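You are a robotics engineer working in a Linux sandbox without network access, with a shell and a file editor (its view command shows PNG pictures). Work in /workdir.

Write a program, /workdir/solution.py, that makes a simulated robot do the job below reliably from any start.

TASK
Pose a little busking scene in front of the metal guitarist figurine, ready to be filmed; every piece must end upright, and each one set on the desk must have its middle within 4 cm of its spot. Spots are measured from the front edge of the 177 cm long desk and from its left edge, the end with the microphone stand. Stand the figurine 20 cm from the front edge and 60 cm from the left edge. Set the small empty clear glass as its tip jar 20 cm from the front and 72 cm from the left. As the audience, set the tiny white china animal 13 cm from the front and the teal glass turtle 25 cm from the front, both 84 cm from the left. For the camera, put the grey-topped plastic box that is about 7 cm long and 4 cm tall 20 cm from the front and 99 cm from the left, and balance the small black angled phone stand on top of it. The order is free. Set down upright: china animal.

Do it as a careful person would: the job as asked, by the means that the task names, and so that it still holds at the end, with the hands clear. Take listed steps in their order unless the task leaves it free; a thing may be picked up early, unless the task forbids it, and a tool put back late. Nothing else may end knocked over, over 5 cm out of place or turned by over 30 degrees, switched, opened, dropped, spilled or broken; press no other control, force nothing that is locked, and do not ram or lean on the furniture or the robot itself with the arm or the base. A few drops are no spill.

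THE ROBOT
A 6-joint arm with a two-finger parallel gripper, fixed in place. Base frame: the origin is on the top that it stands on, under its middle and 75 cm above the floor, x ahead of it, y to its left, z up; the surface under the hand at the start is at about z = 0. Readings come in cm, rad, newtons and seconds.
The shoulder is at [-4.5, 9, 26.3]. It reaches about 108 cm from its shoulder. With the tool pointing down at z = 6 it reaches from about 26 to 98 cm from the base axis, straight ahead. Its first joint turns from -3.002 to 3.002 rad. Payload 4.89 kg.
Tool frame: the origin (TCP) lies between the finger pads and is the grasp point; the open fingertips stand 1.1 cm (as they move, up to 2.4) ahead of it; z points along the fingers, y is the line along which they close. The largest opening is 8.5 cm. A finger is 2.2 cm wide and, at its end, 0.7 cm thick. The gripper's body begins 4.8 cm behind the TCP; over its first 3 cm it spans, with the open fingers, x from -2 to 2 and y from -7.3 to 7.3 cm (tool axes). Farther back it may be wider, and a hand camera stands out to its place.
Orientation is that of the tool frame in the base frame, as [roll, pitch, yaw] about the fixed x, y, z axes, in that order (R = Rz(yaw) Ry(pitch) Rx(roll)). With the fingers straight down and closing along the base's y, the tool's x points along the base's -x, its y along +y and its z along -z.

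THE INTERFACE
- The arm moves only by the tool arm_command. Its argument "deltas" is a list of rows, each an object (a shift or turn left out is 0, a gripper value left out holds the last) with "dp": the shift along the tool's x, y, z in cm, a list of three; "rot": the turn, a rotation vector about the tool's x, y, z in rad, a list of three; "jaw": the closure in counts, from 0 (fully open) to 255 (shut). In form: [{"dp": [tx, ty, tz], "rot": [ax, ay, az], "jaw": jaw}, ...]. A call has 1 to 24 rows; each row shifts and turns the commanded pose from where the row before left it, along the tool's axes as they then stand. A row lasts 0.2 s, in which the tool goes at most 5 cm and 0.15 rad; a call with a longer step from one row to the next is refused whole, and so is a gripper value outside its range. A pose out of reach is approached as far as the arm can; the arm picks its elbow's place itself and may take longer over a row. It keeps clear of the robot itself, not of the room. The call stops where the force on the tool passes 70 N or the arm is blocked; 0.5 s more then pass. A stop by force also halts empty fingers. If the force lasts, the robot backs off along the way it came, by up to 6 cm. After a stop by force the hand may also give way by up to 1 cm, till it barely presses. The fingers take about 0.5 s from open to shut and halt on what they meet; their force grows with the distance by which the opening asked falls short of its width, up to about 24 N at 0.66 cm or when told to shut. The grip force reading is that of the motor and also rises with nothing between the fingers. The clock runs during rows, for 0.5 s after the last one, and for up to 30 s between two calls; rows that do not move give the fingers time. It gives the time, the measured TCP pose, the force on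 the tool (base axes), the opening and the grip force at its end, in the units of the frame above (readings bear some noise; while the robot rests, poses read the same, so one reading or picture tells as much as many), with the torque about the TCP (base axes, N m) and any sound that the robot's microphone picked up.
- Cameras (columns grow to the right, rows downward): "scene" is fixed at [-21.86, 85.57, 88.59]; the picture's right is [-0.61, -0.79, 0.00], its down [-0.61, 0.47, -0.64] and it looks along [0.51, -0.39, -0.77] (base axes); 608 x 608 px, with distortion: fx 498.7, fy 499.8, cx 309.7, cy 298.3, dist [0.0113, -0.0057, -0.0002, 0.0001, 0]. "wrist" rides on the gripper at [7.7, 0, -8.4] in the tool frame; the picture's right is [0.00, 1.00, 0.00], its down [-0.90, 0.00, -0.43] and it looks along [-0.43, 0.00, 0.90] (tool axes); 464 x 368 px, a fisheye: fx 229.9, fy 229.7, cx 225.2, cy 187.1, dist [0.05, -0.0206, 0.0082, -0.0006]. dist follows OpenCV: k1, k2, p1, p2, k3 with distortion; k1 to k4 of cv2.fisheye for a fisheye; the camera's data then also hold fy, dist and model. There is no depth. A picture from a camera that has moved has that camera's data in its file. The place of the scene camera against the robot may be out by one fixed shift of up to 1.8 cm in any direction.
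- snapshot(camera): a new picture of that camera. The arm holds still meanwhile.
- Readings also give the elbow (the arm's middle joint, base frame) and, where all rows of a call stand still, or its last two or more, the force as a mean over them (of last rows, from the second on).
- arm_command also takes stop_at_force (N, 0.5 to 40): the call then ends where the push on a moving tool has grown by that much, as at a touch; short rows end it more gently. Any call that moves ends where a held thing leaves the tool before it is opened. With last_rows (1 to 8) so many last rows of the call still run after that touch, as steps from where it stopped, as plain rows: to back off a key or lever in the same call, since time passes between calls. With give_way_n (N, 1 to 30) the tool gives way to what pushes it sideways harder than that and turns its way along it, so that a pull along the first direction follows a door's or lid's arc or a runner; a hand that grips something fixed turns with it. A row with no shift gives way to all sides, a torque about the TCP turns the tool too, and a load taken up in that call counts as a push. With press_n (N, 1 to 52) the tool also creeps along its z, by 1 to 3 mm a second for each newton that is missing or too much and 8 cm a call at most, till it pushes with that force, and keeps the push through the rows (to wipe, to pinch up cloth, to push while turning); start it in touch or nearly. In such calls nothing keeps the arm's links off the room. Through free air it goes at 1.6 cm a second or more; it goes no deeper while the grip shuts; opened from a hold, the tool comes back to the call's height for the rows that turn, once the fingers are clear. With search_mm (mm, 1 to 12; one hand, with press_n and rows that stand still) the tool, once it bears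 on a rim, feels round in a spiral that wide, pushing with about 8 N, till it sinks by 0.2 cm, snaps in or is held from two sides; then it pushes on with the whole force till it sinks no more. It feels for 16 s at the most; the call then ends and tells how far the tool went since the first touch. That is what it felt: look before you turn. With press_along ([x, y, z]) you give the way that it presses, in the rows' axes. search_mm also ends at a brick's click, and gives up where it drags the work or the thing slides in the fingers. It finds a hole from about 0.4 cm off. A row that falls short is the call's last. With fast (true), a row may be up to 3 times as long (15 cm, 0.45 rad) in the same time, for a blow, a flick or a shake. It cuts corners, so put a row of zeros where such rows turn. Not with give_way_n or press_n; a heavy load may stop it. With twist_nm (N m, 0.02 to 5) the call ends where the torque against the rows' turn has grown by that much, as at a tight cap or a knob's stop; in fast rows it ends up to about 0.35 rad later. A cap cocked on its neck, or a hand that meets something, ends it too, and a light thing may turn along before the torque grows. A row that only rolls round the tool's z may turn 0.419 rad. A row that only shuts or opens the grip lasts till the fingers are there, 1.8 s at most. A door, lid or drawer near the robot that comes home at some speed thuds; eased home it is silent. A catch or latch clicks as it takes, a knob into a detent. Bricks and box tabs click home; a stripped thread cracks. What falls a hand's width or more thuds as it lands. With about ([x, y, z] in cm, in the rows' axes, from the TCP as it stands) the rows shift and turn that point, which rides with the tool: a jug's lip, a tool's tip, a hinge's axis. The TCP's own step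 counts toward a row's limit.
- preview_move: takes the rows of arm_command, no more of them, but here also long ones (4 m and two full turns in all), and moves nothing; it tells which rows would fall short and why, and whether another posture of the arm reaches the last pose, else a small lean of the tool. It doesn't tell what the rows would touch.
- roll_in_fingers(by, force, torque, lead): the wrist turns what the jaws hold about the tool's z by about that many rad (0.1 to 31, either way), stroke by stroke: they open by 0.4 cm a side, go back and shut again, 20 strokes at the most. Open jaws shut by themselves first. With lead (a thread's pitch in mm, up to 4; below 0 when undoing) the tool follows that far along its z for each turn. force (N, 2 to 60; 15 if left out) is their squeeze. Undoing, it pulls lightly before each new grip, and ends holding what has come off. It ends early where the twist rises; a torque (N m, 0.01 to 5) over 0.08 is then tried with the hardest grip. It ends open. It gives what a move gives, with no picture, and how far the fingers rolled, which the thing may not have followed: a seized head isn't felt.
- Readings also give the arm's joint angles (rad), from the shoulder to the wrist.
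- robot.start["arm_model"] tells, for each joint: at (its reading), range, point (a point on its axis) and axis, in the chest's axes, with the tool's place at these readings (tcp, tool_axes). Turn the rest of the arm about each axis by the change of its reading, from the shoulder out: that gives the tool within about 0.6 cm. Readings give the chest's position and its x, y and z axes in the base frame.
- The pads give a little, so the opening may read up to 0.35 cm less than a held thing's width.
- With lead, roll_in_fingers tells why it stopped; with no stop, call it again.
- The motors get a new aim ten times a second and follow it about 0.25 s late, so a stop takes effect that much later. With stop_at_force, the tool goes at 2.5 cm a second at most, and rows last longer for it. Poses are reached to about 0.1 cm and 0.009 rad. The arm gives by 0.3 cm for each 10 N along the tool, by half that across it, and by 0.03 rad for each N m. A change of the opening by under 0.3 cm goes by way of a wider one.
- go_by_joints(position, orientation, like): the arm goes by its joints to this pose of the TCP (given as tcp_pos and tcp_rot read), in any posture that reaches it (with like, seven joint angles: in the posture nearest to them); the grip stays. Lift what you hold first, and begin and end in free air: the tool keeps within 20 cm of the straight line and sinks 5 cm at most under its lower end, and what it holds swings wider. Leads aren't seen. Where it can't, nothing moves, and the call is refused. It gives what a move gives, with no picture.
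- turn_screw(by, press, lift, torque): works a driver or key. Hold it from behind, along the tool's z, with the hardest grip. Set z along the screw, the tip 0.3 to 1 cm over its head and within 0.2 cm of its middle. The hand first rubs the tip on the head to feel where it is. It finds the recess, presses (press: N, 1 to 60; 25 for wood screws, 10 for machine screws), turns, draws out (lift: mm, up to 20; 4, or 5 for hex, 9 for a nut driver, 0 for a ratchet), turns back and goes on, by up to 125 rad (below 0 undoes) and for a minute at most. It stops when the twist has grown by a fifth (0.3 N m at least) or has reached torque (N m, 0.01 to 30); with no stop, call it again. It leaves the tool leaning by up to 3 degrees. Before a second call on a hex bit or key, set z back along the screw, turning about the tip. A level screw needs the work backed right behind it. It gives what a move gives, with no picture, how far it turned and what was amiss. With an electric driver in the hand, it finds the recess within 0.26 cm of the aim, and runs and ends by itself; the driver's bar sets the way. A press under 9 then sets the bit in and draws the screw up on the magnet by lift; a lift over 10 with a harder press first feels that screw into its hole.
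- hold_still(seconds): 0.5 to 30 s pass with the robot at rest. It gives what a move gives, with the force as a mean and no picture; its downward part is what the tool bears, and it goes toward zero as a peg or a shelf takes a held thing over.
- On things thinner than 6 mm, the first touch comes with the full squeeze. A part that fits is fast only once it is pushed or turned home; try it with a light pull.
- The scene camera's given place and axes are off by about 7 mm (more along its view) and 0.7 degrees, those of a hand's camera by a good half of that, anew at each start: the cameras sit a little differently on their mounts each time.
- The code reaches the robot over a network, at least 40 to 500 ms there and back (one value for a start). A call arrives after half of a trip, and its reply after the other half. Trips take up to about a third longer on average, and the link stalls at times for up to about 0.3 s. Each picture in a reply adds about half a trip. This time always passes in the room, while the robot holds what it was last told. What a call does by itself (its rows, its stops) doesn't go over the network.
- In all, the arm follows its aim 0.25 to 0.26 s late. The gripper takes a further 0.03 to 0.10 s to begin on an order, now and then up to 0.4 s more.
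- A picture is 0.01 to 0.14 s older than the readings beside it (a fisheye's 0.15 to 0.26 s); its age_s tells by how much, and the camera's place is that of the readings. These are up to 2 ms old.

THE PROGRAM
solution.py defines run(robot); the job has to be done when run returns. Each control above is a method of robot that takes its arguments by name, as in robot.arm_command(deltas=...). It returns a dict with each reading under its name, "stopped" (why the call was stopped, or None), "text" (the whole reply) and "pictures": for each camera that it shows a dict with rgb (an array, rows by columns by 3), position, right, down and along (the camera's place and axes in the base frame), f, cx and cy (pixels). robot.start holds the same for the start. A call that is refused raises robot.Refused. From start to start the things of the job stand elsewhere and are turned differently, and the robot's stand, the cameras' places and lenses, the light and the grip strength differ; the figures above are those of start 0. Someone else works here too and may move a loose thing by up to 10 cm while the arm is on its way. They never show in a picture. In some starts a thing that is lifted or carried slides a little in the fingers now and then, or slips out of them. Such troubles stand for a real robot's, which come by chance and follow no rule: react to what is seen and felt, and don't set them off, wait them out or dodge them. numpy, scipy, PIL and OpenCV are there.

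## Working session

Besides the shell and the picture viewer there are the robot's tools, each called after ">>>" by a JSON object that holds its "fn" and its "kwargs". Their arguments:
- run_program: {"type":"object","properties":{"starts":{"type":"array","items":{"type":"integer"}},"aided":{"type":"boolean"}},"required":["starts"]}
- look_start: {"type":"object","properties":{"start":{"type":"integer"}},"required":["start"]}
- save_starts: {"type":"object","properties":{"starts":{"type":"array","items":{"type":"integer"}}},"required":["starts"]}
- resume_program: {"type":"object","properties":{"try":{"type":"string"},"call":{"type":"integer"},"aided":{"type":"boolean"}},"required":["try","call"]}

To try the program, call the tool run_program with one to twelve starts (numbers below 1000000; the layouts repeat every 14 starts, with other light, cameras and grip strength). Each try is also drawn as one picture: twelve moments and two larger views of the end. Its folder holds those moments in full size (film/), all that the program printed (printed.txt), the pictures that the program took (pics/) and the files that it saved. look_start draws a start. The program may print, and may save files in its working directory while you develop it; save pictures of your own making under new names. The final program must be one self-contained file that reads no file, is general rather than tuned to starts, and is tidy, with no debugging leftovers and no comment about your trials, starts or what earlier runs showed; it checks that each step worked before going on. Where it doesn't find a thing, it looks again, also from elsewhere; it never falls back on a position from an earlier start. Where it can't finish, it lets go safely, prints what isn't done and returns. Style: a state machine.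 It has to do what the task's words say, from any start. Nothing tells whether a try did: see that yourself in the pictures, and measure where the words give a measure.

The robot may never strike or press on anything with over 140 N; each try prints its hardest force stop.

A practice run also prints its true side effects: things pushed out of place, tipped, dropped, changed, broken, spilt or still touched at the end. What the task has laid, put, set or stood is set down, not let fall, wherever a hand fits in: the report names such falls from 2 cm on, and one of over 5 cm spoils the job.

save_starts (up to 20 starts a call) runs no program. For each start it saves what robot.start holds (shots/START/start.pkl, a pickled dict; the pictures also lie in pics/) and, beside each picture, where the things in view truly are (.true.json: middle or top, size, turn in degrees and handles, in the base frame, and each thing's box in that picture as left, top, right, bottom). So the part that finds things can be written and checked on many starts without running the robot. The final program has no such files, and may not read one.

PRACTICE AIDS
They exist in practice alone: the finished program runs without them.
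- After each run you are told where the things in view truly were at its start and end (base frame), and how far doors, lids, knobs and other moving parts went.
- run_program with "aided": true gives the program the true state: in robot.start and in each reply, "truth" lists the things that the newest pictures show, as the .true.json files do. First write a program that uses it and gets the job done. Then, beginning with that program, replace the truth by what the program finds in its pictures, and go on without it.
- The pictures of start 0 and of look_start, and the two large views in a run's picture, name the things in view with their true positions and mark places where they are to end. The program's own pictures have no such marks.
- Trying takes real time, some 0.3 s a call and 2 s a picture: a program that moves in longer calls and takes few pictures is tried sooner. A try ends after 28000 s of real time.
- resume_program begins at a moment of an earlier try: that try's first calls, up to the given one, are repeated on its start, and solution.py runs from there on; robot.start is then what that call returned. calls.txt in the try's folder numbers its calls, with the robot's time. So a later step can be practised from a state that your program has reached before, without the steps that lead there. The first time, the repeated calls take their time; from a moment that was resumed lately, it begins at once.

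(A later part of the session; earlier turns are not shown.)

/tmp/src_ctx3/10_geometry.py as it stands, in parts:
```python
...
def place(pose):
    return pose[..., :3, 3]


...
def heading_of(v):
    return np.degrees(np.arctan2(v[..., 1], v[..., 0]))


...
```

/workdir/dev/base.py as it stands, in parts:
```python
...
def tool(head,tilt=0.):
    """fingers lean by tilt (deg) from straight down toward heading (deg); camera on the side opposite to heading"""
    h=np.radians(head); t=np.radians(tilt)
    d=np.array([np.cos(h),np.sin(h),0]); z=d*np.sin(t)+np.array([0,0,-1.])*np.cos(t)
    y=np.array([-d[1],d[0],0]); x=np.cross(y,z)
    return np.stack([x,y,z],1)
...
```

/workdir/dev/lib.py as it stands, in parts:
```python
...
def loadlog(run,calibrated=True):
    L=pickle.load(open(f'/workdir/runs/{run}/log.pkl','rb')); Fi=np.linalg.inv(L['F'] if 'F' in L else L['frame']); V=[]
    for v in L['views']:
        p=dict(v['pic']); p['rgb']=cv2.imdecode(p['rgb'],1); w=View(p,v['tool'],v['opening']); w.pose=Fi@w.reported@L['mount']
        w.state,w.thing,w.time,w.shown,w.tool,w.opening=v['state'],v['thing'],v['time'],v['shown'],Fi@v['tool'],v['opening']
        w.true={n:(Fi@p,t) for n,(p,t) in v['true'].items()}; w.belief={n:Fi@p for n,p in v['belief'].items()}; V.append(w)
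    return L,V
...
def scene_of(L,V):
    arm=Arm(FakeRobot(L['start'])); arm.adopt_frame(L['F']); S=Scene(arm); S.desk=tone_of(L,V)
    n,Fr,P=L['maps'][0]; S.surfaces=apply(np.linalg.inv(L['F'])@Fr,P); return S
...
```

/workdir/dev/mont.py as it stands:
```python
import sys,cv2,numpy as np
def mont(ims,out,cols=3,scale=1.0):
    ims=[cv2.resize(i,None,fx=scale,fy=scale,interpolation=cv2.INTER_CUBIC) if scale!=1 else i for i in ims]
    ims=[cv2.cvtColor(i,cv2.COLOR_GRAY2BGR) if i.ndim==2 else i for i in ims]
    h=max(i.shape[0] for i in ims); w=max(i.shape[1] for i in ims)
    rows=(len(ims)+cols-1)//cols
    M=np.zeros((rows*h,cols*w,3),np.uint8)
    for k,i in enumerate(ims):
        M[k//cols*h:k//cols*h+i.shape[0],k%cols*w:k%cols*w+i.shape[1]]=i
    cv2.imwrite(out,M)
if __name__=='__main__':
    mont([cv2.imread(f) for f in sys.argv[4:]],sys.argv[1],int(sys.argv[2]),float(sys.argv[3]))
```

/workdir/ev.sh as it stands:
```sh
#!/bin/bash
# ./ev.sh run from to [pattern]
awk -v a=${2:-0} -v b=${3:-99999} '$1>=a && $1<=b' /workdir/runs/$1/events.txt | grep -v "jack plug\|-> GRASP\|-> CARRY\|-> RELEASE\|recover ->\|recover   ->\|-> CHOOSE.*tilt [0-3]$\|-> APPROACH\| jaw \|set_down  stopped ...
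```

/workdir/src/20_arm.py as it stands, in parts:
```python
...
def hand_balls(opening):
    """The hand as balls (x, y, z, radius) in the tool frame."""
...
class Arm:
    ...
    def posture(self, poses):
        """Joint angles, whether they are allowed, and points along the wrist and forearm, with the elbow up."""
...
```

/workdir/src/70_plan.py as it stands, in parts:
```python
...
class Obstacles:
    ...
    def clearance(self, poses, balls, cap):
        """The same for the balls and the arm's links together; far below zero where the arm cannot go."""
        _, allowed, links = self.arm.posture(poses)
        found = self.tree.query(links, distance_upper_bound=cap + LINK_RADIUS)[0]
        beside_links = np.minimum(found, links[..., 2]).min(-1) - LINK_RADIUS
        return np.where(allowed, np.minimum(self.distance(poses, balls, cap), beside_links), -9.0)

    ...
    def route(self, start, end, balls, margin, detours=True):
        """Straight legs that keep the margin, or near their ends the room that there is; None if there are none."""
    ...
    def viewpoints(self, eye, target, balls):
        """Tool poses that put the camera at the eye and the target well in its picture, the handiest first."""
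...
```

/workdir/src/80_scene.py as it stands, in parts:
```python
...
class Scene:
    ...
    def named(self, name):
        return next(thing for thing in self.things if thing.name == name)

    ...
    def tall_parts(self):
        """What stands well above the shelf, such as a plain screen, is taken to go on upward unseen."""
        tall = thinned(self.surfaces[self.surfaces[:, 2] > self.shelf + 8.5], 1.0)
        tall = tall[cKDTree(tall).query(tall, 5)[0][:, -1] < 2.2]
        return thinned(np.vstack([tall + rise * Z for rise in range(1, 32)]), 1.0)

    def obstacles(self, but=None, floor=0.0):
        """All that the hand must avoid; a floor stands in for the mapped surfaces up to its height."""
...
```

>>> {"fn": "run_program", "kwargs": {"starts": [30,22,25,34,20,48], "aided": true}}

```text
start 30: the program ran to its end; ended at 489 s after 224 calls; force stops 0; side effects: none; picture: runs/028_start30/film.png
truly, at the start (base frame, cm): guitarist figurine middle [52.4, 35.3, 8.9], turned 72.0 degrees; desk front strip top [32.2, 31.5, 0.0], turned -135.0 degrees; small glass middle [36.9, 27.2, 1.8], turned -119.0 degrees; small china animal middle [99.1, 16.9, 26.7], turned -42.0 degrees; project box middle [37.2, 9.8, 2.1], turned -143.0 degrees; phone stand middle [44.0, 15.0, 3.3], turned -105.0 degrees; teal glass turtle middle [77.9, -8.9, 26.8], turned -123.0 degrees; baseball middle [67.7, -17.6, 27.9], turned -75.0 degrees; orange lip balm middle [70.5, -12.7, 26.6], turned -23.0 degrees; ball rest middle [67.7, -17.6, 24.4], turned -135.0 degrees; rubber ring middle [51.3, -39.9, 24.5], turned -135.0 degrees; finned heat sink middle [70.4, -12.4, 25.0], turned -135.0 degrees; dark wooden turtle middle [75.3, -19.0,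 27.2], turned 51.0 degrees
truly, at the end (base frame, cm): guitarist figurine middle [54.2, 46.8, 8.9], turned 81.0 degrees; desk front strip top [32.2, 31.5, 0.0], turned -135.0 degrees; small glass middle [45.8, 37.5, 1.8], turned -109.0 degrees; small china animal middle [32.3, 34.1, 1.3], turned -3.0 degrees; project box middle [26.4, 18.5, 2.1], turned -125.0 degrees; phone stand middle [26.2, 18.5, 7.4], turned -125.0 degrees; teal glass turtle middle [40.5, 24.9, 2.6], turned -95.0 degrees; jack plug middle [60.3, 30.5, 0.5], turned -136.0 degrees; plush toy middle [71.4, 38.7, 2.1]; patch cable middle [67.9, 31.5, 0.3]; mute button middle [75.0, 47.3, 3.1], slid to -0.0 (shut 0.0, open 0.3); mute box middle [76.0, 47.6, 1.4], turned -119.0 degrees; red wire middle [58.3, 14.1, 1.2]; jack plug middle [73.7, 25.7, 0.5], turned -70.0 degrees; left control key middle [55.1, 10.6, 2.5], slid to -0.0 (shut 0.0, open 0.4); wire connector middle [77.0, 28.8, 0.2], turned -140.0 degrees
truly, parts that move: mute button slides from 0 (shut) to 3 (open) mm: -0 at the start, -0 to -0 on the way, -0 at the end; microphone turns from -25 (shut) to 25 (open) degrees: 0 at the start, 0 to 0 on the way, 0 at the end; head thumb screw turns from 0 (shut) to 180 (open) degrees: 0 at the start, 0 to 0 on the way, 0 at the end; left control key slides from 0 (shut) to 4 (open) mm: -0 at the start, -0 to -0 on the way, -0 at the end; system key slides from 0 (shut) to 4 (open) mm: -0 at the start, -0 to -0 on the way, -0 at the end; left shift key slides from 0 (shut) to 4 (open) mm: -0 at the start, -0 to -0 on the way, -0 at the end; left alt key slides from 0 (shut) to 4 (open) mm: -0 at the start, -0 to -0 on the way, -0 at the end; caps lock key slides from 0 (shut) to 4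 (open) mm: -0 at the start, -0 to -0 on the way, -0 at the end
the scene is set

start 22: the program ran to its end; ended at 473 s after 226 calls; force stops 0; side effects: none; picture: runs/028_start22/film.png
truly, at the start (base frame, cm): guitarist figurine middle [12.4, 58.8, 8.9], turned -150.0 degrees; desk front strip top [0.5, 50.0, 0.0], turned -90.0 degrees; small glass middle [0.1, 45.3, 1.8], turned 60.0 degrees; small china animal middle [59.0, 77.0, 26.7], turned -90.0 degrees; project box middle [19.4, 38.5, 2.1], turned 57.0 degrees; phone stand middle [23.5, 48.1, 3.3], turned -23.0 degrees; teal glass turtle middle [61.4, 53.8, 26.8], turned -78.0 degrees
truly, at the end (base frame, cm): guitarist figurine middle [5.4, 76.3, 8.9], turned -145.0 degrees; desk front strip top [0.5, 50.0, 0.0], turned -90.0 degrees; small glass middle [6.0, 64.6, 1.8], turned 59.0 degrees; small china animal middle [-1.1, 52.4, 1.3], turned -30.0 degrees; project box middle [6.0, 37.6, 2.1], turned 70.0 degrees; phone stand middle [6.0, 37.7, 7.4], turned 68.0 degrees; teal glass turtle middle [11.1, 52.3, 2.6], turned -50.0 degrees; jack plug middle [21.0, 69.2, 0.5], turned -91.0 degrees; patch cable middle [25.7, 75.3, 0.3]; plush toy middle [23.1, 82.8, 2.1]; jack plug middle [34.0, 75.3, 0.5], turned -25.0 degrees; mute button middle [19.6, 91.5, 3.1], slid to -0.0 (shut 0.0, open 0.3); red wire middle [31.3, 56.2, 1.2]; mute box middle [20.1, 92.4, 1.4], turned -74.0 degrees; small speaker middle [33.3, 56.2, 0.8], turned -104.0 degrees; left control key middle [31.5, 51.5, 2.5], slid to -0.0 (shut 0.0, open 0.4)
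truly, parts that move: mute button slides from 0 (shut) to 3 (open) mm: -0 at the start, -0 to -0 on the way, -0 at the end; microphone turns from -25 (shut) to 25 (open) degrees: 0 at the start, 0 to 0 on the way, 0 at the end; head thumb screw turns from 0 (shut) to 180 (open) degrees: 0 at the start, 0 to 0 on the way, 0 at the end; left control key slides from 0 (shut) to 4 (open) mm: -0 at the start, -0 to -0 on the way, -0 at the end; system key slides from 0 (shut) to 4 (open) mm: -0 at the start, -0 to -0 on the way, -0 at the end; left shift key slides from 0 (shut) to 4 (open) mm: -0 at the start, -0 to -0 on the way, -0 at the end; left alt key slides from 0 (shut) to 4 (open) mm: -0 at the start, -0 to -0 on the way, -0 at the end; caps lock key slides from 0 (shut) to 4 (open) mm: -0 at the start, -0 to -0 on the way, -0 at the end
the scene is set

start 25: the program ran to its end; ended at 481 s after 223 calls; force stops 0; side effects: none; picture: runs/028_start25/film.png
truly, at the start (base frame, cm): guitarist figurine middle [53.2, 37.8, 8.9], turned -99.0 degrees; desk front strip top [35.7, 35.0, 0.0], turned -135.0 degrees; small glass middle [31.0, 37.7, 1.8], turned 109.0 degrees; small china animal middle [96.1, 12.7, 26.7], turned -135.0 degrees; project box middle [40.8, 13.9, 2.1], turned -42.0 degrees; phone stand middle [49.0, 18.0, 3.3], turned -72.0 degrees; teal glass turtle middle [81.5, -5.4, 26.8], turned -123.0 degrees; orange lip balm middle [74.1, -9.1, 26.6], turned -23.0 degrees; baseball middle [71.2, -14.0, 27.9], turned -75.0 degrees; finned heat sink middle [73.9, -8.9, 25.0], turned -135.0 degrees; monitor power button middle [85.8, -3.0, 33.1], slid to -0.0 (shut 0.0, open 0.2); grey eraser middle [82.7,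 2.1, 24.7], turned -129.0 degrees; ball rest middle [71.2, -14.0, 24.4], turned -135.0 degrees; brass turtle middle [88.7, 4.1, 25.7], turned -131.0 degrees; dark wooden turtle middle [78.9, -15.5, 27.2], turned 51.0 degrees
truly, at the end (base frame, cm): guitarist figurine middle [58.1, 49.3, 8.9], turned -89.0 degrees; desk front strip top [35.7, 35.0, 0.0], turned -135.0 degrees; small glass middle [49.5, 41.2, 1.8], turned 98.0 degrees; small china animal middle [36.3, 37.3, 1.3], turned 62.0 degrees; project box middle [30.6, 22.1, 2.1], turned -25.0 degrees; phone stand middle [30.4, 22.1, 7.4], turned -25.0 degrees; teal glass turtle middle [44.6, 28.7, 2.6], turned -95.0 degrees; jack plug middle [63.8, 34.1, 0.5], turned -136.0 degrees; plush toy middle [74.9, 42.2, 2.1]; patch cable middle [71.4, 35.1, 0.3]; mute button middle [78.6, 50.8, 3.1], slid to -0.0 (shut 0.0, open 0.3); mute box middle [79.6, 51.2, 1.4], turned -119.0 degrees; jack plug middle [77.3, 29.2, 0.5], turned -70.0 degrees; red wire middle [61.9, 17.6, 1.2]; left control key middle [58.7, 14.2, 2.5], slid to -0.0 (shut 0.0, open 0.4); wire connector middle [80.5, 32.3, 0.2], turned -140.0 degrees
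truly, parts that move: monitor power button slides from 0 (shut) to 2 (open) mm: -0 at the start, -0 to -0 on the way, -0 at the end; mute button slides from 0 (shut) to 3 (open) mm: -0 at the start, -0 to -0 on the way, -0 at the end; microphone turns from -25 (shut) to 25 (open) degrees: 0 at the start, 0 to 0 on the way, 0 at the end; head thumb screw turns from 0 (shut) to 180 (open) degrees: 0 at the start, 0 to 0 on the way, 0 at the end; left control key slides from 0 (shut) to 4 (open) mm: -0 at the start, -0 to -0 on the way, -0 at the end; system key slides from 0 (shut) to 4 (open) mm: -0 at the start, -0 to -0 on the way, -0 at the end; left shift key slides from 0 (shut) to 4 (open) mm: -0 at the start, -0 to -0 on the way, -0 at the end; left alt key slides from 0 (shut) to 4 (open) mm: -0 at the start, -0 to -0 on the way, -0 at the end
the scene is set

start 34: the program ran to its end; ended at 587 s after 274 calls; force stops 0; side effects: none; picture: runs/028_start34/film.png
truly, at the start (base frame, cm): guitarist figurine middle [56.9, -13.2, 8.9], turned -169.0 degrees; desk front strip top [50.0, -0.5, 0.0], turned 180.0 degrees; small glass middle [43.3, 2.9, 1.8], turned 135.0 degrees; small china animal middle [86.3, -61.8, 26.7], turned 29.0 degrees; project box middle [36.0, -20.0, 2.1], turned 180.0 degrees; phone stand middle [48.4, -23.3, 3.3], turned 84.0 degrees; teal glass turtle middle [53.8, -61.4, 26.8], turned -168.0 degrees
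truly, at the end (base frame, cm): guitarist figurine middle [76.2, -5.9, 8.9], turned -153.0 degrees; desk front strip top [50.0, -0.5, 0.0], turned 180.0 degrees; small glass middle [64.5, -5.8, 1.8], turned 135.0 degrees; small china animal middle [52.6, 1.5, 1.3], turned -6.0 degrees; project box middle [37.4, -5.8, 2.1], turned -160.0 degrees; phone stand middle [37.3, -5.9, 7.4], turned 20.0 degrees; teal glass turtle middle [52.0, -11.1, 2.6], turned -140.0 degrees; jack plug middle [69.2, -21.0, 0.5], turned 179.0 degrees; plush toy middle [82.8, -23.1, 2.1]; patch cable middle [75.3, -25.7, 0.3]; mute button middle [91.5, -19.6, 3.1], slid to -0.0 (shut 0.0, open 0.3); mute box middle [92.4, -20.1, 1.4], turned -164.0 degrees; jack plug middle [75.3, -34.0, 0.5], turned -115.0 degrees; red wire middle [56.2, -31.3, 1.2]; left control key middle [51.5, -31.5, 2.5], slid to -0.0 (shut 0.0, open 0.4); wire connector middle [79.8, -34.1, 0.2], turned 175.0 degrees
truly, parts that move: mute button slides from 0 (shut) to 3 (open) mm: -0 at the start, -0 to -0 on the way, -0 at the end; microphone turns from -25 (shut) to 25 (open) degrees: 0 at the start, 0 to 0 on the way, 0 at the end; head thumb screw turns from 0 (shut) to 180 (open) degrees: 0 at the start, 0 to 0 on the way, 0 at the end; left control key slides from 0 (shut) to 4 (open) mm: -0 at the start, -0 to -0 on the way, -0 at the end; system key slides from 0 (shut) to 4 (open) mm: -0 at the start, -0 to -0 on the way, -0 at the end; left shift key slides from 0 (shut) to 4 (open) mm: -0 at the start, -0 to -0 on the way, -0 at the end; left alt key slides from 0 (shut) to 4 (open) mm: -0 at the start, -0 to -0 on the way, -0 at the end; caps lock key slides from 0 (shut) to 4 (open) mm: -0 at the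 start, -0 to -0 on the way, -0 at the end
the scene is set

start 20: the program ran to its end; ended at 583 s after 260 calls; force stops 0; side effects: none; picture: runs/028_start20/film.png
truly, at the start (base frame, cm): guitarist figurine middle [56.9, -13.2, 8.9], turned -169.0 degrees; desk front strip top [50.0, -0.5, 0.0], turned 180.0 degrees; small glass middle [43.3, 2.9, 1.8], turned 135.0 degrees; small china animal middle [86.3, -61.8, 26.7], turned 29.0 degrees; project box middle [36.0, -20.0, 2.1], turned 180.0 degrees; phone stand middle [48.4, -23.3, 3.3], turned 84.0 degrees; teal glass turtle middle [53.7, -61.5, 26.8], turned -168.0 degrees
truly, at the end (base frame, cm): guitarist figurine middle [75.9, -6.1, 8.9], turned -154.0 degrees; desk front strip top [50.0, -0.5, 0.0], turned 180.0 degrees; small glass middle [64.6, -5.9, 1.8], turned 136.0 degrees; small china animal middle [52.4, 0.8, 1.3], turned 79.0 degrees; project box middle [37.4, -5.8, 2.1], turned -160.0 degrees; phone stand middle [37.5, -5.8, 7.4], turned 20.0 degrees; teal glass turtle middle [52.4, -11.1, 2.6], turned -149.0 degrees; jack plug middle [69.2, -21.1, 0.5], turned 179.0 degrees; plush toy middle [82.8, -23.2, 2.1]; patch cable middle [75.3, -25.7, 0.3]; mute button middle [91.5, -19.7, 3.1], slid to -0.0 (shut 0.0, open 0.3); mute box middle [92.4, -20.1, 1.4], turned -164.0 degrees; jack plug middle [75.3, -34.0, 0.5], turned -115.0 degrees; red wire middle [56.2, -31.3, 1.2]; wire connector middle [79.8, -34.1, 0.2], turned 175.0 degrees; left control key middle [51.5, -31.5, 2.5], slid to -0.0 (shut 0.0, open 0.4)
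truly, parts that move: mute button slides from 0 (shut) to 3 (open) mm: -0 at the start, -0 to -0 on the way, -0 at the end; microphone turns from -25 (shut) to 25 (open) degrees: 0 at the start, 0 to 0 on the way, 0 at the end; head thumb screw turns from 0 (shut) to 180 (open) degrees: 0 at the start, 0 to 0 on the way, 0 at the end; left control key slides from 0 (shut) to 4 (open) mm: -0 at the start, -0 to -0 on the way, -0 at the end; system key slides from 0 (shut) to 4 (open) mm: -0 at the start, -0 to -0 on the way, -0 at the end; left shift key slides from 0 (shut) to 4 (open) mm: -0 at the start, -0 to -0 on the way, -0 at the end; left alt key slides from 0 (shut) to 4 (open) mm: -0 at the start, -0 to -0 on the way, -0 at the end; caps lock key slides from 0 (shut) to 4 (open) mm: -0 at the start, -0 to -0 on the way, -0 at the end
something near the phone stand is no longer where it was
something near the phone stand is no longer where it was
the scene is set

start 48: the program crashed; ended at 266 s after 131 calls; force stops 0; side effects: none; picture: runs/028_start48/film.png
truly, at the start (base frame, cm): guitarist figurine middle [56.9, -13.2, 8.9], turned -169.0 degrees; desk front strip top [50.0, -0.5, 0.0], turned 180.0 degrees; small glass middle [43.3, 2.9, 1.8], turned 135.0 degrees; small china animal middle [86.3, -61.8, 26.7], turned 29.0 degrees; project box middle [36.0, -20.0, 2.1], turned 180.0 degrees; phone stand middle [48.4, -23.3, 3.3], turned 84.0 degrees; teal glass turtle middle [53.8, -61.4, 26.8], turned -168.0 degrees; baseball middle [40.4, -60.3, 27.9], turned -120.0 degrees; orange lip balm middle [45.9, -58.8, 26.6], turned -68.0 degrees; finned heat sink middle [46.0, -58.6, 25.0], turned 180.0 degrees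; grey eraser middle [59.9, -57.0, 24.7], turned -174.0 degrees; monitor power button middle [58.5, -62.8, 33.1], slid to -0.0 (shut 0.0, open 0.2)
truly, at the end (base frame, cm): guitarist figurine middle [75.6, -6.1, 8.9], turned -154.0 degrees; desk front strip top [50.0, -0.5, 0.0], turned 180.0 degrees; small glass middle [64.4, -6.0, 1.8], turned 135.0 degrees; small china animal middle [86.3, -61.8, 26.7], turned 29.0 degrees; project box middle [36.1, -4.3, 2.1], turned -144.0 degrees; phone stand middle [37.1, -6.1, 7.4], turned 21.0 degrees; teal glass turtle middle [53.8, -61.4, 26.8], turned -168.0 degrees; stubby screwdriver middle [29.0, -20.0, 1.7], turned -70.0 degrees; pen middle [20.0, -21.0, 0.5], turned -110.0 degrees; space key middle [39.7, -32.9, 2.5], slid to -0.0 (shut 0.0, open 0.4); left alt key middle [46.8, -32.0, 2.5], slid to -0.0 (shut 0.0, open 0.4); right alt key middle [32.6, -33.8, 2.5], slid to -0.0 (shut 0.0, open 0.4); system key middle [49.1, -31.7, 2.5], slid to -0.0 (shut 0.0, open 0.4); function key middle [30.3, -34.1, 2.5], slid to -0.0 (shut 0.0, open 0.4); b key middle [40.2, -34.8, 2.5], slid to -0.0 (shut 0.0, open 0.4); n key middle [38.3, -35.0, 2.5], slid to -0.0 (shut 0.0, open 0.4)
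truly, parts that move: monitor power button slides from 0 (shut) to 2 (open) mm: -0 at the start, -0 to -0 on the way, -0 at the end; mute button slides from 0 (shut) to 3 (open) mm: -0 at the start, -0 to -0 on the way, -0 at the end; head thumb screw turns from 0 (shut) to 180 (open) degrees: 0 at the start, 0 to 0 on the way, 0 at the end; microphone pole slides from 0 (shut) to 60 (open) mm: -0 at the start, -0 to -0 on the way, -0 at the end; left control key slides from 0 (shut) to 4 (open) mm: -0 at the start, -0 to -0 on the way, -0 at the end; system key slides from 0 (shut) to 4 (open) mm: -0 at the start, -0 to -0 on the way, -0 at the end; left shift key slides from 0 (shut) to 4 (open) mm: -0 at the start, -0 to -0 on the way, -0 at the end; left alt key slides from 0 (shut) to 4 (open) mm: -0 at the start, -0 to -0 on the way, -0 at the end
Traceback (most recent call last):
  File "solution.py", line 1629, in run
    try: job.run()
         ~~~~~~~^^
  File "solution.py", line 1193, in run
    state = getattr(self, state.name.lower())()
  File "solution.py", line 1593, in g
    try: r=f(self)
           ~^^^^^^
  File "solution.py", line 1328, in study
    scene.find(thing, views, target, 4)
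    ~~~~~~~~~~^^^^^^^^^^^^^^^^^^^^^^^^^
  File "solution.py", line 1094, in find
    fits = likely_poses(thing, views, self.desk, self.known(thing), low, high, levels,
  File "solution.py", line 1609, in likely_poses
    r=_lp(thing,views,*a); note('find',thing.name,len(views),' | '.join('%.2f (%.1f,%.1f,%.1f)%s'%(q,*place(p),'' if p[2,2]>.95 else ' LYING') for q,p in r[:3])); return r
  File "solution.py", line 801, in likely_poses
    feet = [foot for level in levels for _, foot in sorted(blob_places(thing, views, desk, low, high, level),
                                                           ~~~~~~~~~~~^^^^^^^^^^^^^^^^^^^^^^^^^^^^^^^^^^^^^^
  File "solution.py", line 706, in blob_places
    alike, seen = map(np.array, zip(*[likeness(thing, view, floor + height * Z, cell, desk) for view in views]))
    ^^^^^^^^^^^
ValueError: not enough values to unpack (expected 2, got 0)
```

```bash
cd /workdir; ./ev.sh 028_start48 185 9999 | cut -c1-170; for r in 30 22 25 34 20; do echo "== $r: $(grep -E "LIFT china|SET_DOWN china" runs/028_start$r/events.txt | sed 's/.*animal open//; s/F \[[^]]*\]//; s/at \[[^]]*\]//; s/  */ /g' | tr '\n' '|')"; ./ev.sh 028_start$r 0 9999 "TROUBLE|MOVED|check False|stopped|LYING|SHORT"; done
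```

```text
 190.8 79 carry check True *glass 0.73/0.12
 190.8 79 carry -> SET_DOWN glass open 4.67 at [-0.07 0.04 1.48] tilt 0
 199.1 79 release check True glass 0.83/0.15
 208.4 80 reach check True box 0.86/0.15, 0.73/0.17
 208.4 80 reach plan pick [100.34 34.08 3.75] z [0. 0. -1.] x [-1. -0.01 -0.] put [99. 20. 3.75] z [0. 0. -1.]
 211.8 80 approach check True box 0.86/0.15
 217.4 80 grasp -> LIFT box open 4.75 at [-0.01 0.02 -0.01] tilt 0
 225.4 80 carry check True *box 0.83/0.19
 225.4 80 carry -> SET_DOWN box open 4.75 at [0.04 -0.02 1.46] tilt 0
 233.1 81 release check True box 0.90/0.11, 0.55/0.30
 238.8 81 reach check True 0.66/0.04
 238.8 81 reach plan pick [87.96 37.95 4.17] z [0. 0. -1.] x [-0.09 -1. -0.] put [99.64 20.28 8.27] z [0. 0. -1.]
 241.3 82 approach check True 0.54/0.40
 248.5 82 grasp -> LIFT stand open 4.06 at [-0. -0.03 0.04] tilt 0
 252.7 82 carry TRUE-MOVED box [99.8 19.9 0.] [100.9 18.3 0.] tilt 0
 258.2 82 carry check True *0.51/0.35
 258.2 82 carry -> SET_DOWN stand open 4.03 at [-0.02 0.05 1.69] tilt 8
 264.3 82 release check True 0.69/0.08
== 30:  1.58 tilt 5| 1.58 tilt 3|
== 22:  1.57 tilt 6| 1.52 tilt 6|
== 25:  1.64 tilt 4| 1.53 tilt 7|
== 34:  1.78 tilt 10| 1.56 tilt 19| 1.65 tilt 107| 1.6 tilt 2|
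 452.3 137 release check False 0.77/0.04, glass 0.74/0.05, turtl 0.76/0.04, 0.42/1.17
 472.4 141 search find animal 4 0.81 (83.8,13.4,1.0) LYING | 0.19 (80.4,28.9,0.0)
 502.0 159 study find animal 6 0.79 (83.8,13.4,1.0) LYING | 0.04 (81.6,16.8,0.0)
== 20:  1.86 tilt 3| 1.84 tilt 4|
 260.0 69 approach check False 0.59/0.90
 295.0 73 approach check False 0.60/0.90
```

```bash
cd /workdir && awk '$1>=240' runs/028_start48/events.txt | cut -c1-220; tail -8 runs/028_start48/calls.txt; head -20 runs/028_start48/events.txt | cut -c1-200
```

```text
 241.3    82 approach  check True phone 0.54/0.40
 241.3    82 approach  -> GRASP phone stand err [ 0.06 -0.    0.  ] yaw 1.07 tilt 0
 245.9    82 grasp     jaw 165.92 4.06 42.1 [-0.5, 0.2, -0.7]
 248.5    82 grasp     -> LIFT phone stand open 4.06 F [-0.5, 0.2, -0.7] at [-0.   -0.03  0.04] tilt 0
 250.4    82 lift      -> CARRY phone stand open 4.06 F [-0.7, 0.7, -0.1] at [ 0.1  -0.09  1.53] tilt 0
 252.7    82 carry     TRUE-MOVED box [99.8 19.9  0. ] [100.9  18.3   0. ] tilt 0
 258.2    82 carry     check True *phone 0.51/0.35
 258.2    82 carry     -> SET_DOWN phone stand open 4.03 F [-0.6, -0.3, 0.6] at [-0.02  0.05  1.69] tilt 8
 258.2    82 set_down  stopped stopped in row 2: the force on the tool changed by as much as was aske [99.59 20.35  9.96] [-0.5, 0.7, 1.2] 4.03
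 259.5    82 set_down  -> RELEASE phone stand open 4.03 F [-0.5, 0.7, 1.2] at [-0.05  0.07  1.69] tilt 8
 259.5    82 release   jaw 69.7 6.24 0.0 [0.2, 0.5, -0.5]
 264.3    82 release   check True phone 0.69/0.08
 264.3    82 release   -> CHOOSE phone stand err [-0.   -0.08  0.  ] yaw -1.0 tilt 0
 264.3    82 study     jaw 0.0 8.54 0.2 [-0.4, 0.8, 0.1]
124 252.7 s arm_command
125 258.2 s arm_command
126 258.3 s snapshot
127 259.5 s arm_command
128 261.5 s arm_command
129 264.3 s arm_command
130 264.4 s snapshot
131 265.6 s arm_command
  20.1     4 find_front -> FIND_LEFT None
  51.2     6 find_left frame [60.75 19.95 99.75 19.95] [ 4.79  0.18 -0.01]
  51.2     6 find_left -> SURVEY None
  51.2     6 survey    OTHER-MOVED jack plug [67.8 35.   0.5] [61.7 48.   0.5]
  56.6     6 survey    OTHER-MOVED jack plug [61.7 48.   0.5] [67.8 35.   0.5]
  56.6     6 survey    OTHER-MOVED jack plug [67.8 35.   0.5] [61.7 48.   0.5]
  56.6     6 survey    OTHER-MOVED jack plug [61.7 48.   0.5] [67.8 35.   0.5]
  96.1    15 survey    find box 20 0.81 (100.2,34.0,0.0) | 0.34 (37.7,45.1,0.0) | 0.33 (40.5,36.4,0.0)
  96.1    19 survey    find phone stand 20 0.62 (87.9,37.4,0.0) | 0.34 (35.3,56.0,0.0) | 0.24 (61.4,53.9,0.0)
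  96.1    22 survey    find guitarist figurine 20 0.61 (78.1,27.1,0.0) | 0.18 (61.5,54.8,0.0)
  96.1    23 survey    find glass 20 0.73 (92.9,11.2,0.0) | 0.19 (52.8,55.2,0.0) | 0.18 (115.0,30.1,0.0)
  96.1    56 survey    find turtle 20 0.72 (81.2,75.1,24.2) | 0.16 (54.1,65.3,0.0) | 0.11 (114.4,6.2,24.6)
  96.1    70 survey    find china animal 20 0.73 (49.8,75.7,25.4) | 0.50 (52.3,61.2,0.0) | 0.48 (79.6,47.4,0.0)
  96.1    70 survey    -> CHOOSE None
  96.1    74 reach     jaw 93.94 5.4 0.0 [-0.6, -0.3, -0.4]
 133.9    74 reach     check True phone 0.70/0.11, guita 0.73/0.04
 133.9    74 reach     plan pick [78.29 27.12 16.91] z [-0. -0. -1.] x [ 0.43  0.9  -0.  ] inobj [ 0.2  -0.11 16.91] put [59.53 19.74 16.91] z [-0. -0. -1.]
 133.9    74 reach     -> APPROACH guitarist figurine err [0.08 0.05 0.  ] yaw -0.09 tilt 0
 137.0    74 approach  check True phone 0.72/0.04, guita 0.68/0.08
 137.0    74 approach  -> GRASP guitarist figurine err [0.   0.05 0.  ] yaw -0.09 tilt 0
```

```bash
cd /workdir/dev && cat > w6.py <<'E'
from lib import *
L,V=loadlog('028_start48'); S=scene_of(L,V); v=V[-1]
for o in S.things: o.pose=v.belief[o.name]
arm=S.arm; arm.aim=v.tool; ob=S.obstacles(); B=hand_balls(8.5); print('tool',place(v.tool),v.tool[:3,:3],'shelf',S.shelf,arm.posture(v.tool)[:2],ob.clearance(v.tool,B,5))
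target=S.named('turtle').centre
for off in ((14,-9,25),(0,-9,25),(5,-15,18)):
    P=ob.viewpoints(target+off,target,B); print(len(P),[ob.route(arm.aim,p,B,2.0) is not None for p in P[:3]],[(heading_of(p[:3,0]).round(),ob.clearance(p,B,5).round(1)) for p in P[:3]])
P=S.surfaces; T=S.tall_parts(); im=np.full((600,900,3),255,np.uint8)
for Q in (P[np.argsort(P[:,2])],):
    col=cv2.applyColorMap(np.uint8(np.clip(Q[:,2]*5,0,255))[:,None],cv2.COLORMAP_JET)[:,0]
    for q,c in zip(Q,col): cv2.circle(im,(int(q[0]*6),int(570-q[1]*6)),1,c.tolist(),-1)
for q in T: cv2.circle(im,(int(q[0]*6),int(570-q[1]*6)),1,(0,0,0),-1)
cv2.imwrite('/workdir/pics/a.png',im)
E
timeout 500 python3 w6.py
```

```text
tool [100.41  20.27  17.88] [[-0.94 -0.35 -0.  ]
 [-0.35  0.94 -0.  ]
 [ 0.   -0.   -1.  ]] shelf 24 (array([-0.65, -0.29,  2.55,  2.26,  1.57,  2.14]), np.False_) -9.0
62 [False, False, False] [(np.float64(150.0), np.float64(5.0)), (np.float64(165.0), np.float64(5.0)), (np.float64(135.0), np.float64(5.0))]
66 [False, False, False] [(np.float64(135.0), np.float64(5.0)), (np.float64(135.0), np.float64(5.0)), (np.float64(150.0), np.float64(5.0))]
45 [False, False, False] [(np.float64(-75.0), np.float64(5.0)), (np.float64(-60.0), np.float64(5.0)), (np.float64(-75.0), np.float64(5.0))]
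```

View /workdir/pics/a.png

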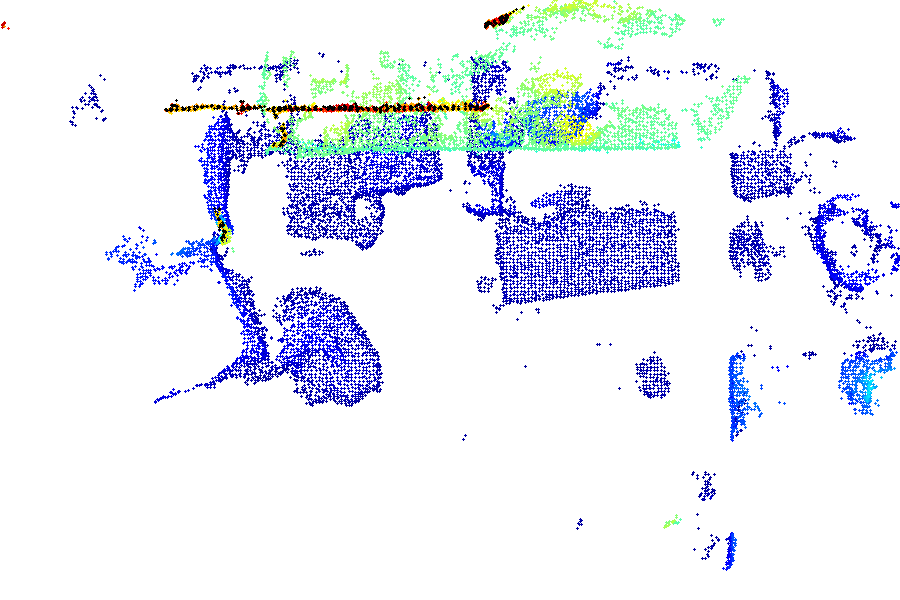

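```bash
cd /workdir && awk '$1>=415 && $1<=450' runs/028_start34/events.txt | grep -v "jack plug" | cut -c1-200; cat src/40_stereo.py src/45_desk.py
```

```text
 417.8   136 reach     check True china 0.83/0.08
 417.8   136 reach     plan pick [51.03 75.17 28.86] z [-0.34  0.69 -0.64] x [-0.29  0.58  0.77] inobj [-0.46  0.89  3.48] put [85.01 12.95  3.48] z [-0.66  0.38 -0.64]
 417.8   136 reach     -> APPROACH china animal err [ 0.03 -0.28  0.09] yaw -2.67 tilt 3
 421.2   136 approach  check True china 0.89/0.08
 421.2   136 approach  -> GRASP china animal err [ 0.07 -0.21  0.09] yaw -2.67 tilt 3
 424.3   136 grasp     jaw 209.05 1.85 9.4 [0.8, 0.1, 4.1]
 425.7   136 grasp     jaw 186.82 2.36 0.0 [-0.1, 0.0, -0.6]
 428.3   136 grasp     jaw 210.53 1.78 8.4 [0.9, 1.7, 2.9]
 429.5   136 grasp     -> LIFT china animal open 1.78 F [0.9, 1.7, 2.9] at [-0.03  0.06  0.12] tilt 10
 432.0   136 lift      jaw 220.91 1.58 10.2 [0.0, 0.0, -0.6]
 433.2   136 lift      -> CARRY china animal open 1.58 F [0.0, 0.0, -0.6] at [ 0.22 -0.81  2.17] tilt 19
 445.8   137 carry     check True glass 0.75/0.00, turtl 0.78/0.17
 445.8   137 carry     -> SET_DOWN china animal open 1.56 F [-0.3, -0.4, 0.1] at [0.07 0.19 1.52] tilt 19
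 445.8   137 set_down  stopped stopped in row 7: the force on the tool changed by as much as was aske [85.05 13.11  3.85] [-0.5, 0.6, 1.7] 1.56
 448.1   137 set_down  -> RELEASE china animal open 1.56 F [-0.5, 0.6, 1.7] at [0.04 0.16 0.37] tilt 19
 448.1   137 release   jaw 168.91 2.89 0.1 [-0.3, 0.8, 0.1]
# ---------------------------------------------------------------- surfaces by stereo


class StereoPair:
    """Distances from two views, both redrawn so that each row is a plane through the two cameras."""

    PER_RADIAN, COLUMNS, ROWS = 240.0, 540, 420

    def __init__(self, first, second, nearest):
        way = place(second.pose) - place(first.pose)
        base, ahead = np.linalg.norm(way), sum(view.pose[:3, :3] @ [0, -0.2, 1] for view in (first, second))
        down = unit(np.cross(ahead, way))
        self.eye, self.axes = place(first.pose), np.array([unit(way), down, np.cross(unit(way), down)]).T
        reach = 16 * int(self.PER_RADIAN * base / nearest / 16 + 1)
        along, around = np.meshgrid((np.arange(-reach, self.COLUMNS) - self.COLUMNS / 2) / self.PER_RADIAN,
                                    (np.arange(self.ROWS) - self.ROWS / 2) / self.PER_RADIAN)
        rays = np.dstack([np.sin(along), np.cos(along) * np.sin(around), np.cos(along) * np.cos(around)]) @ self.axes.T
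        (left, seen_left), (right, seen_right) = [view.sample(view.rgb, place(view.pose) + rays)
                                                  for view in (first, second)]
        matcher = cv2.StereoSGBM_create(0, reach, 3, P1=200, P2=1600, disp12MaxDiff=1, uniquenessRatio=12,
                                        speckleWindowSize=40, speckleRange=1, mode=cv2.STEREO_SGBM_MODE_HH4)
        offset = matcher.compute(left, right) / 16.0
        partner = (np.arange(offset.shape[1]) - offset).astype(int).clip(0, offset.shape[1] - 1)
        good = (offset > 8) & seen_left & np.take_along_axis(seen_right, partner, 1)
        parallax = np.maximum(offset, 1) / self.PER_RADIAN
        distance = np.where(good, base * np.cos(along - parallax) / np.sin(parallax), np.nan)
        self.distance = distance[:, reach:].astype(np.float32)
        self.points = (self.eye + rays * distance[..., None])[distance < 4 * nearest].astype(np.float32)

    def gaps(self, points):
        """How far behind each point this pair sees a surface; nan where it sees none."""
        x, y, z = ((points - self.eye) @ self.axes).T
        column = np.rint(np.arctan2(x, np.hypot(y, z)) * self.PER_RADIAN + self.COLUMNS / 2).astype(int)
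        row = np.rint(np.arctan2(y, z) * self.PER_RADIAN + self.ROWS / 2).astype(int)
        inside = (column >= 0) & (column < self.COLUMNS) & (row >= 0) & (row < self.ROWS)
        return np.where(inside, self.distance[row * inside, column * inside] - np.sqrt(x * x + y * y + z * z), np.nan)


def scanned_surfaces(views, nearest, cell, wanted):
    """The wanted points of surfaces on which several pairs of the views agree."""
    pairs = [StereoPair(a, b, nearest) for a, b in combinations(views, 2)
             if 0.35 < np.linalg.norm(place(a.pose) - place(b.pose)) / nearest < 1.3
             and a.pose[:3, 2] @ b.pose[:3, 2] > 0.5]
    points = np.vstack([np.empty((0, 3))] + [thinned(pair.points[wanted(pair.points)], cell) for pair in pairs])
    points = thinned(points, cell)
    for _ in range(3):
        agree, through, pull = np.zeros(len(points)), np.zeros(len(points)), np.zeros_like(points)
        for pair in pairs:
            gaps = pair.gaps(points)
            near = np.abs(gaps) < 2 * cell
            pull[near] += gaps[near, None] * unit(points[near] - pair.eye)
            agree += near
            through += gaps > 2 * cell
        points = (points + pull / np.maximum(agree, 1)[:, None])[(agree >= 3) & (agree > through)]
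    return thinned(points, cell)


# ---------------------------------------------------------------- the desk's edges


def desk_picture(views, low, high, cell):
    """Points of the desk's plane, their tones as most views see them, and whether any view does."""
    xs, ys = np.arange(low[0], high[0], cell), np.arange(low[1], high[1], cell)
    ground = lattice(xs, ys, [0]).reshape(len(xs), len(ys), 3)
    tones, seen = map(np.array, zip(*[view.sample(view.tones, ground) for view in views]))
    seen &= [np.linalg.norm(ground - place(view.pose), axis=-1) < 2.2 * place(view.pose)[2] for view in views]
    layers = np.ma.masked_array(tones, np.repeat(~seen[..., None], 3, -1))
    return ground, np.ma.median(layers, axis=0).filled(0), seen.any(0)


def desk_tone(views, base, under_hand):
    """The desk's usual tone, taken from the strip between the robot's stand and the hand."""
    out = unit(under_hand - base)
    along, across = lattice(spread([22], [np.linalg.norm(under_hand - base) + 4], 0.5)[:, 0], range(-4, 5)).T
    strip = (base + np.outer(along, out) + np.outer(across, np.cross(Z, out)))[None]
    return np.median(np.vstack([tones[seen] for tones, seen in (view.sample(view.tones, strip) for view in views)]), 0)


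def longest_edge(views, tone, low, high, headings, origin, reach, cell=0.4):
    """The longest straight line, within reach of an origin, at which the desk's colour ends.

    Gives its outward normal, its distance from the origin and its length."""
    ground, tones, seen = desk_picture(views, low, high, cell)
    strange = np.linalg.norm(cv2.GaussianBlur(tones, None, 0.4 / cell)[..., 1:] - tone[1:], axis=-1)
    strange = cv2.GaussianBlur(ramp(strange, 0.04, 0.1), None, 0.4 / cell)
    slopes = np.stack(np.gradient(strange, cell), -1)
    edgy = ndimage.minimum_filter(seen, int(3 / cell)) & (np.linalg.norm(slopes, axis=-1) > 0.02)
    slopes, points = slopes[edgy], ground[edgy] - origin
    best, count = (X, 0.0, 0.0), int(reach[1] / cell * 4)
    for normal in toward(headings):
        bins = np.rint(points @ normal / cell * 4).astype(int)
        near = (bins >= reach[0] / cell * 4) & (bins < count)
        sums = np.bincount(bins[near], slopes[near] @ normal[:2], count).astype(float)
        lengths = ndimage.gaussian_filter1d(sums, 1.6 / cell) * 5.6 * cell
        if lengths.max() > best[2]:
            best = (normal, np.argmax(lengths) * cell / 4, lengths.max())
    return best
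```

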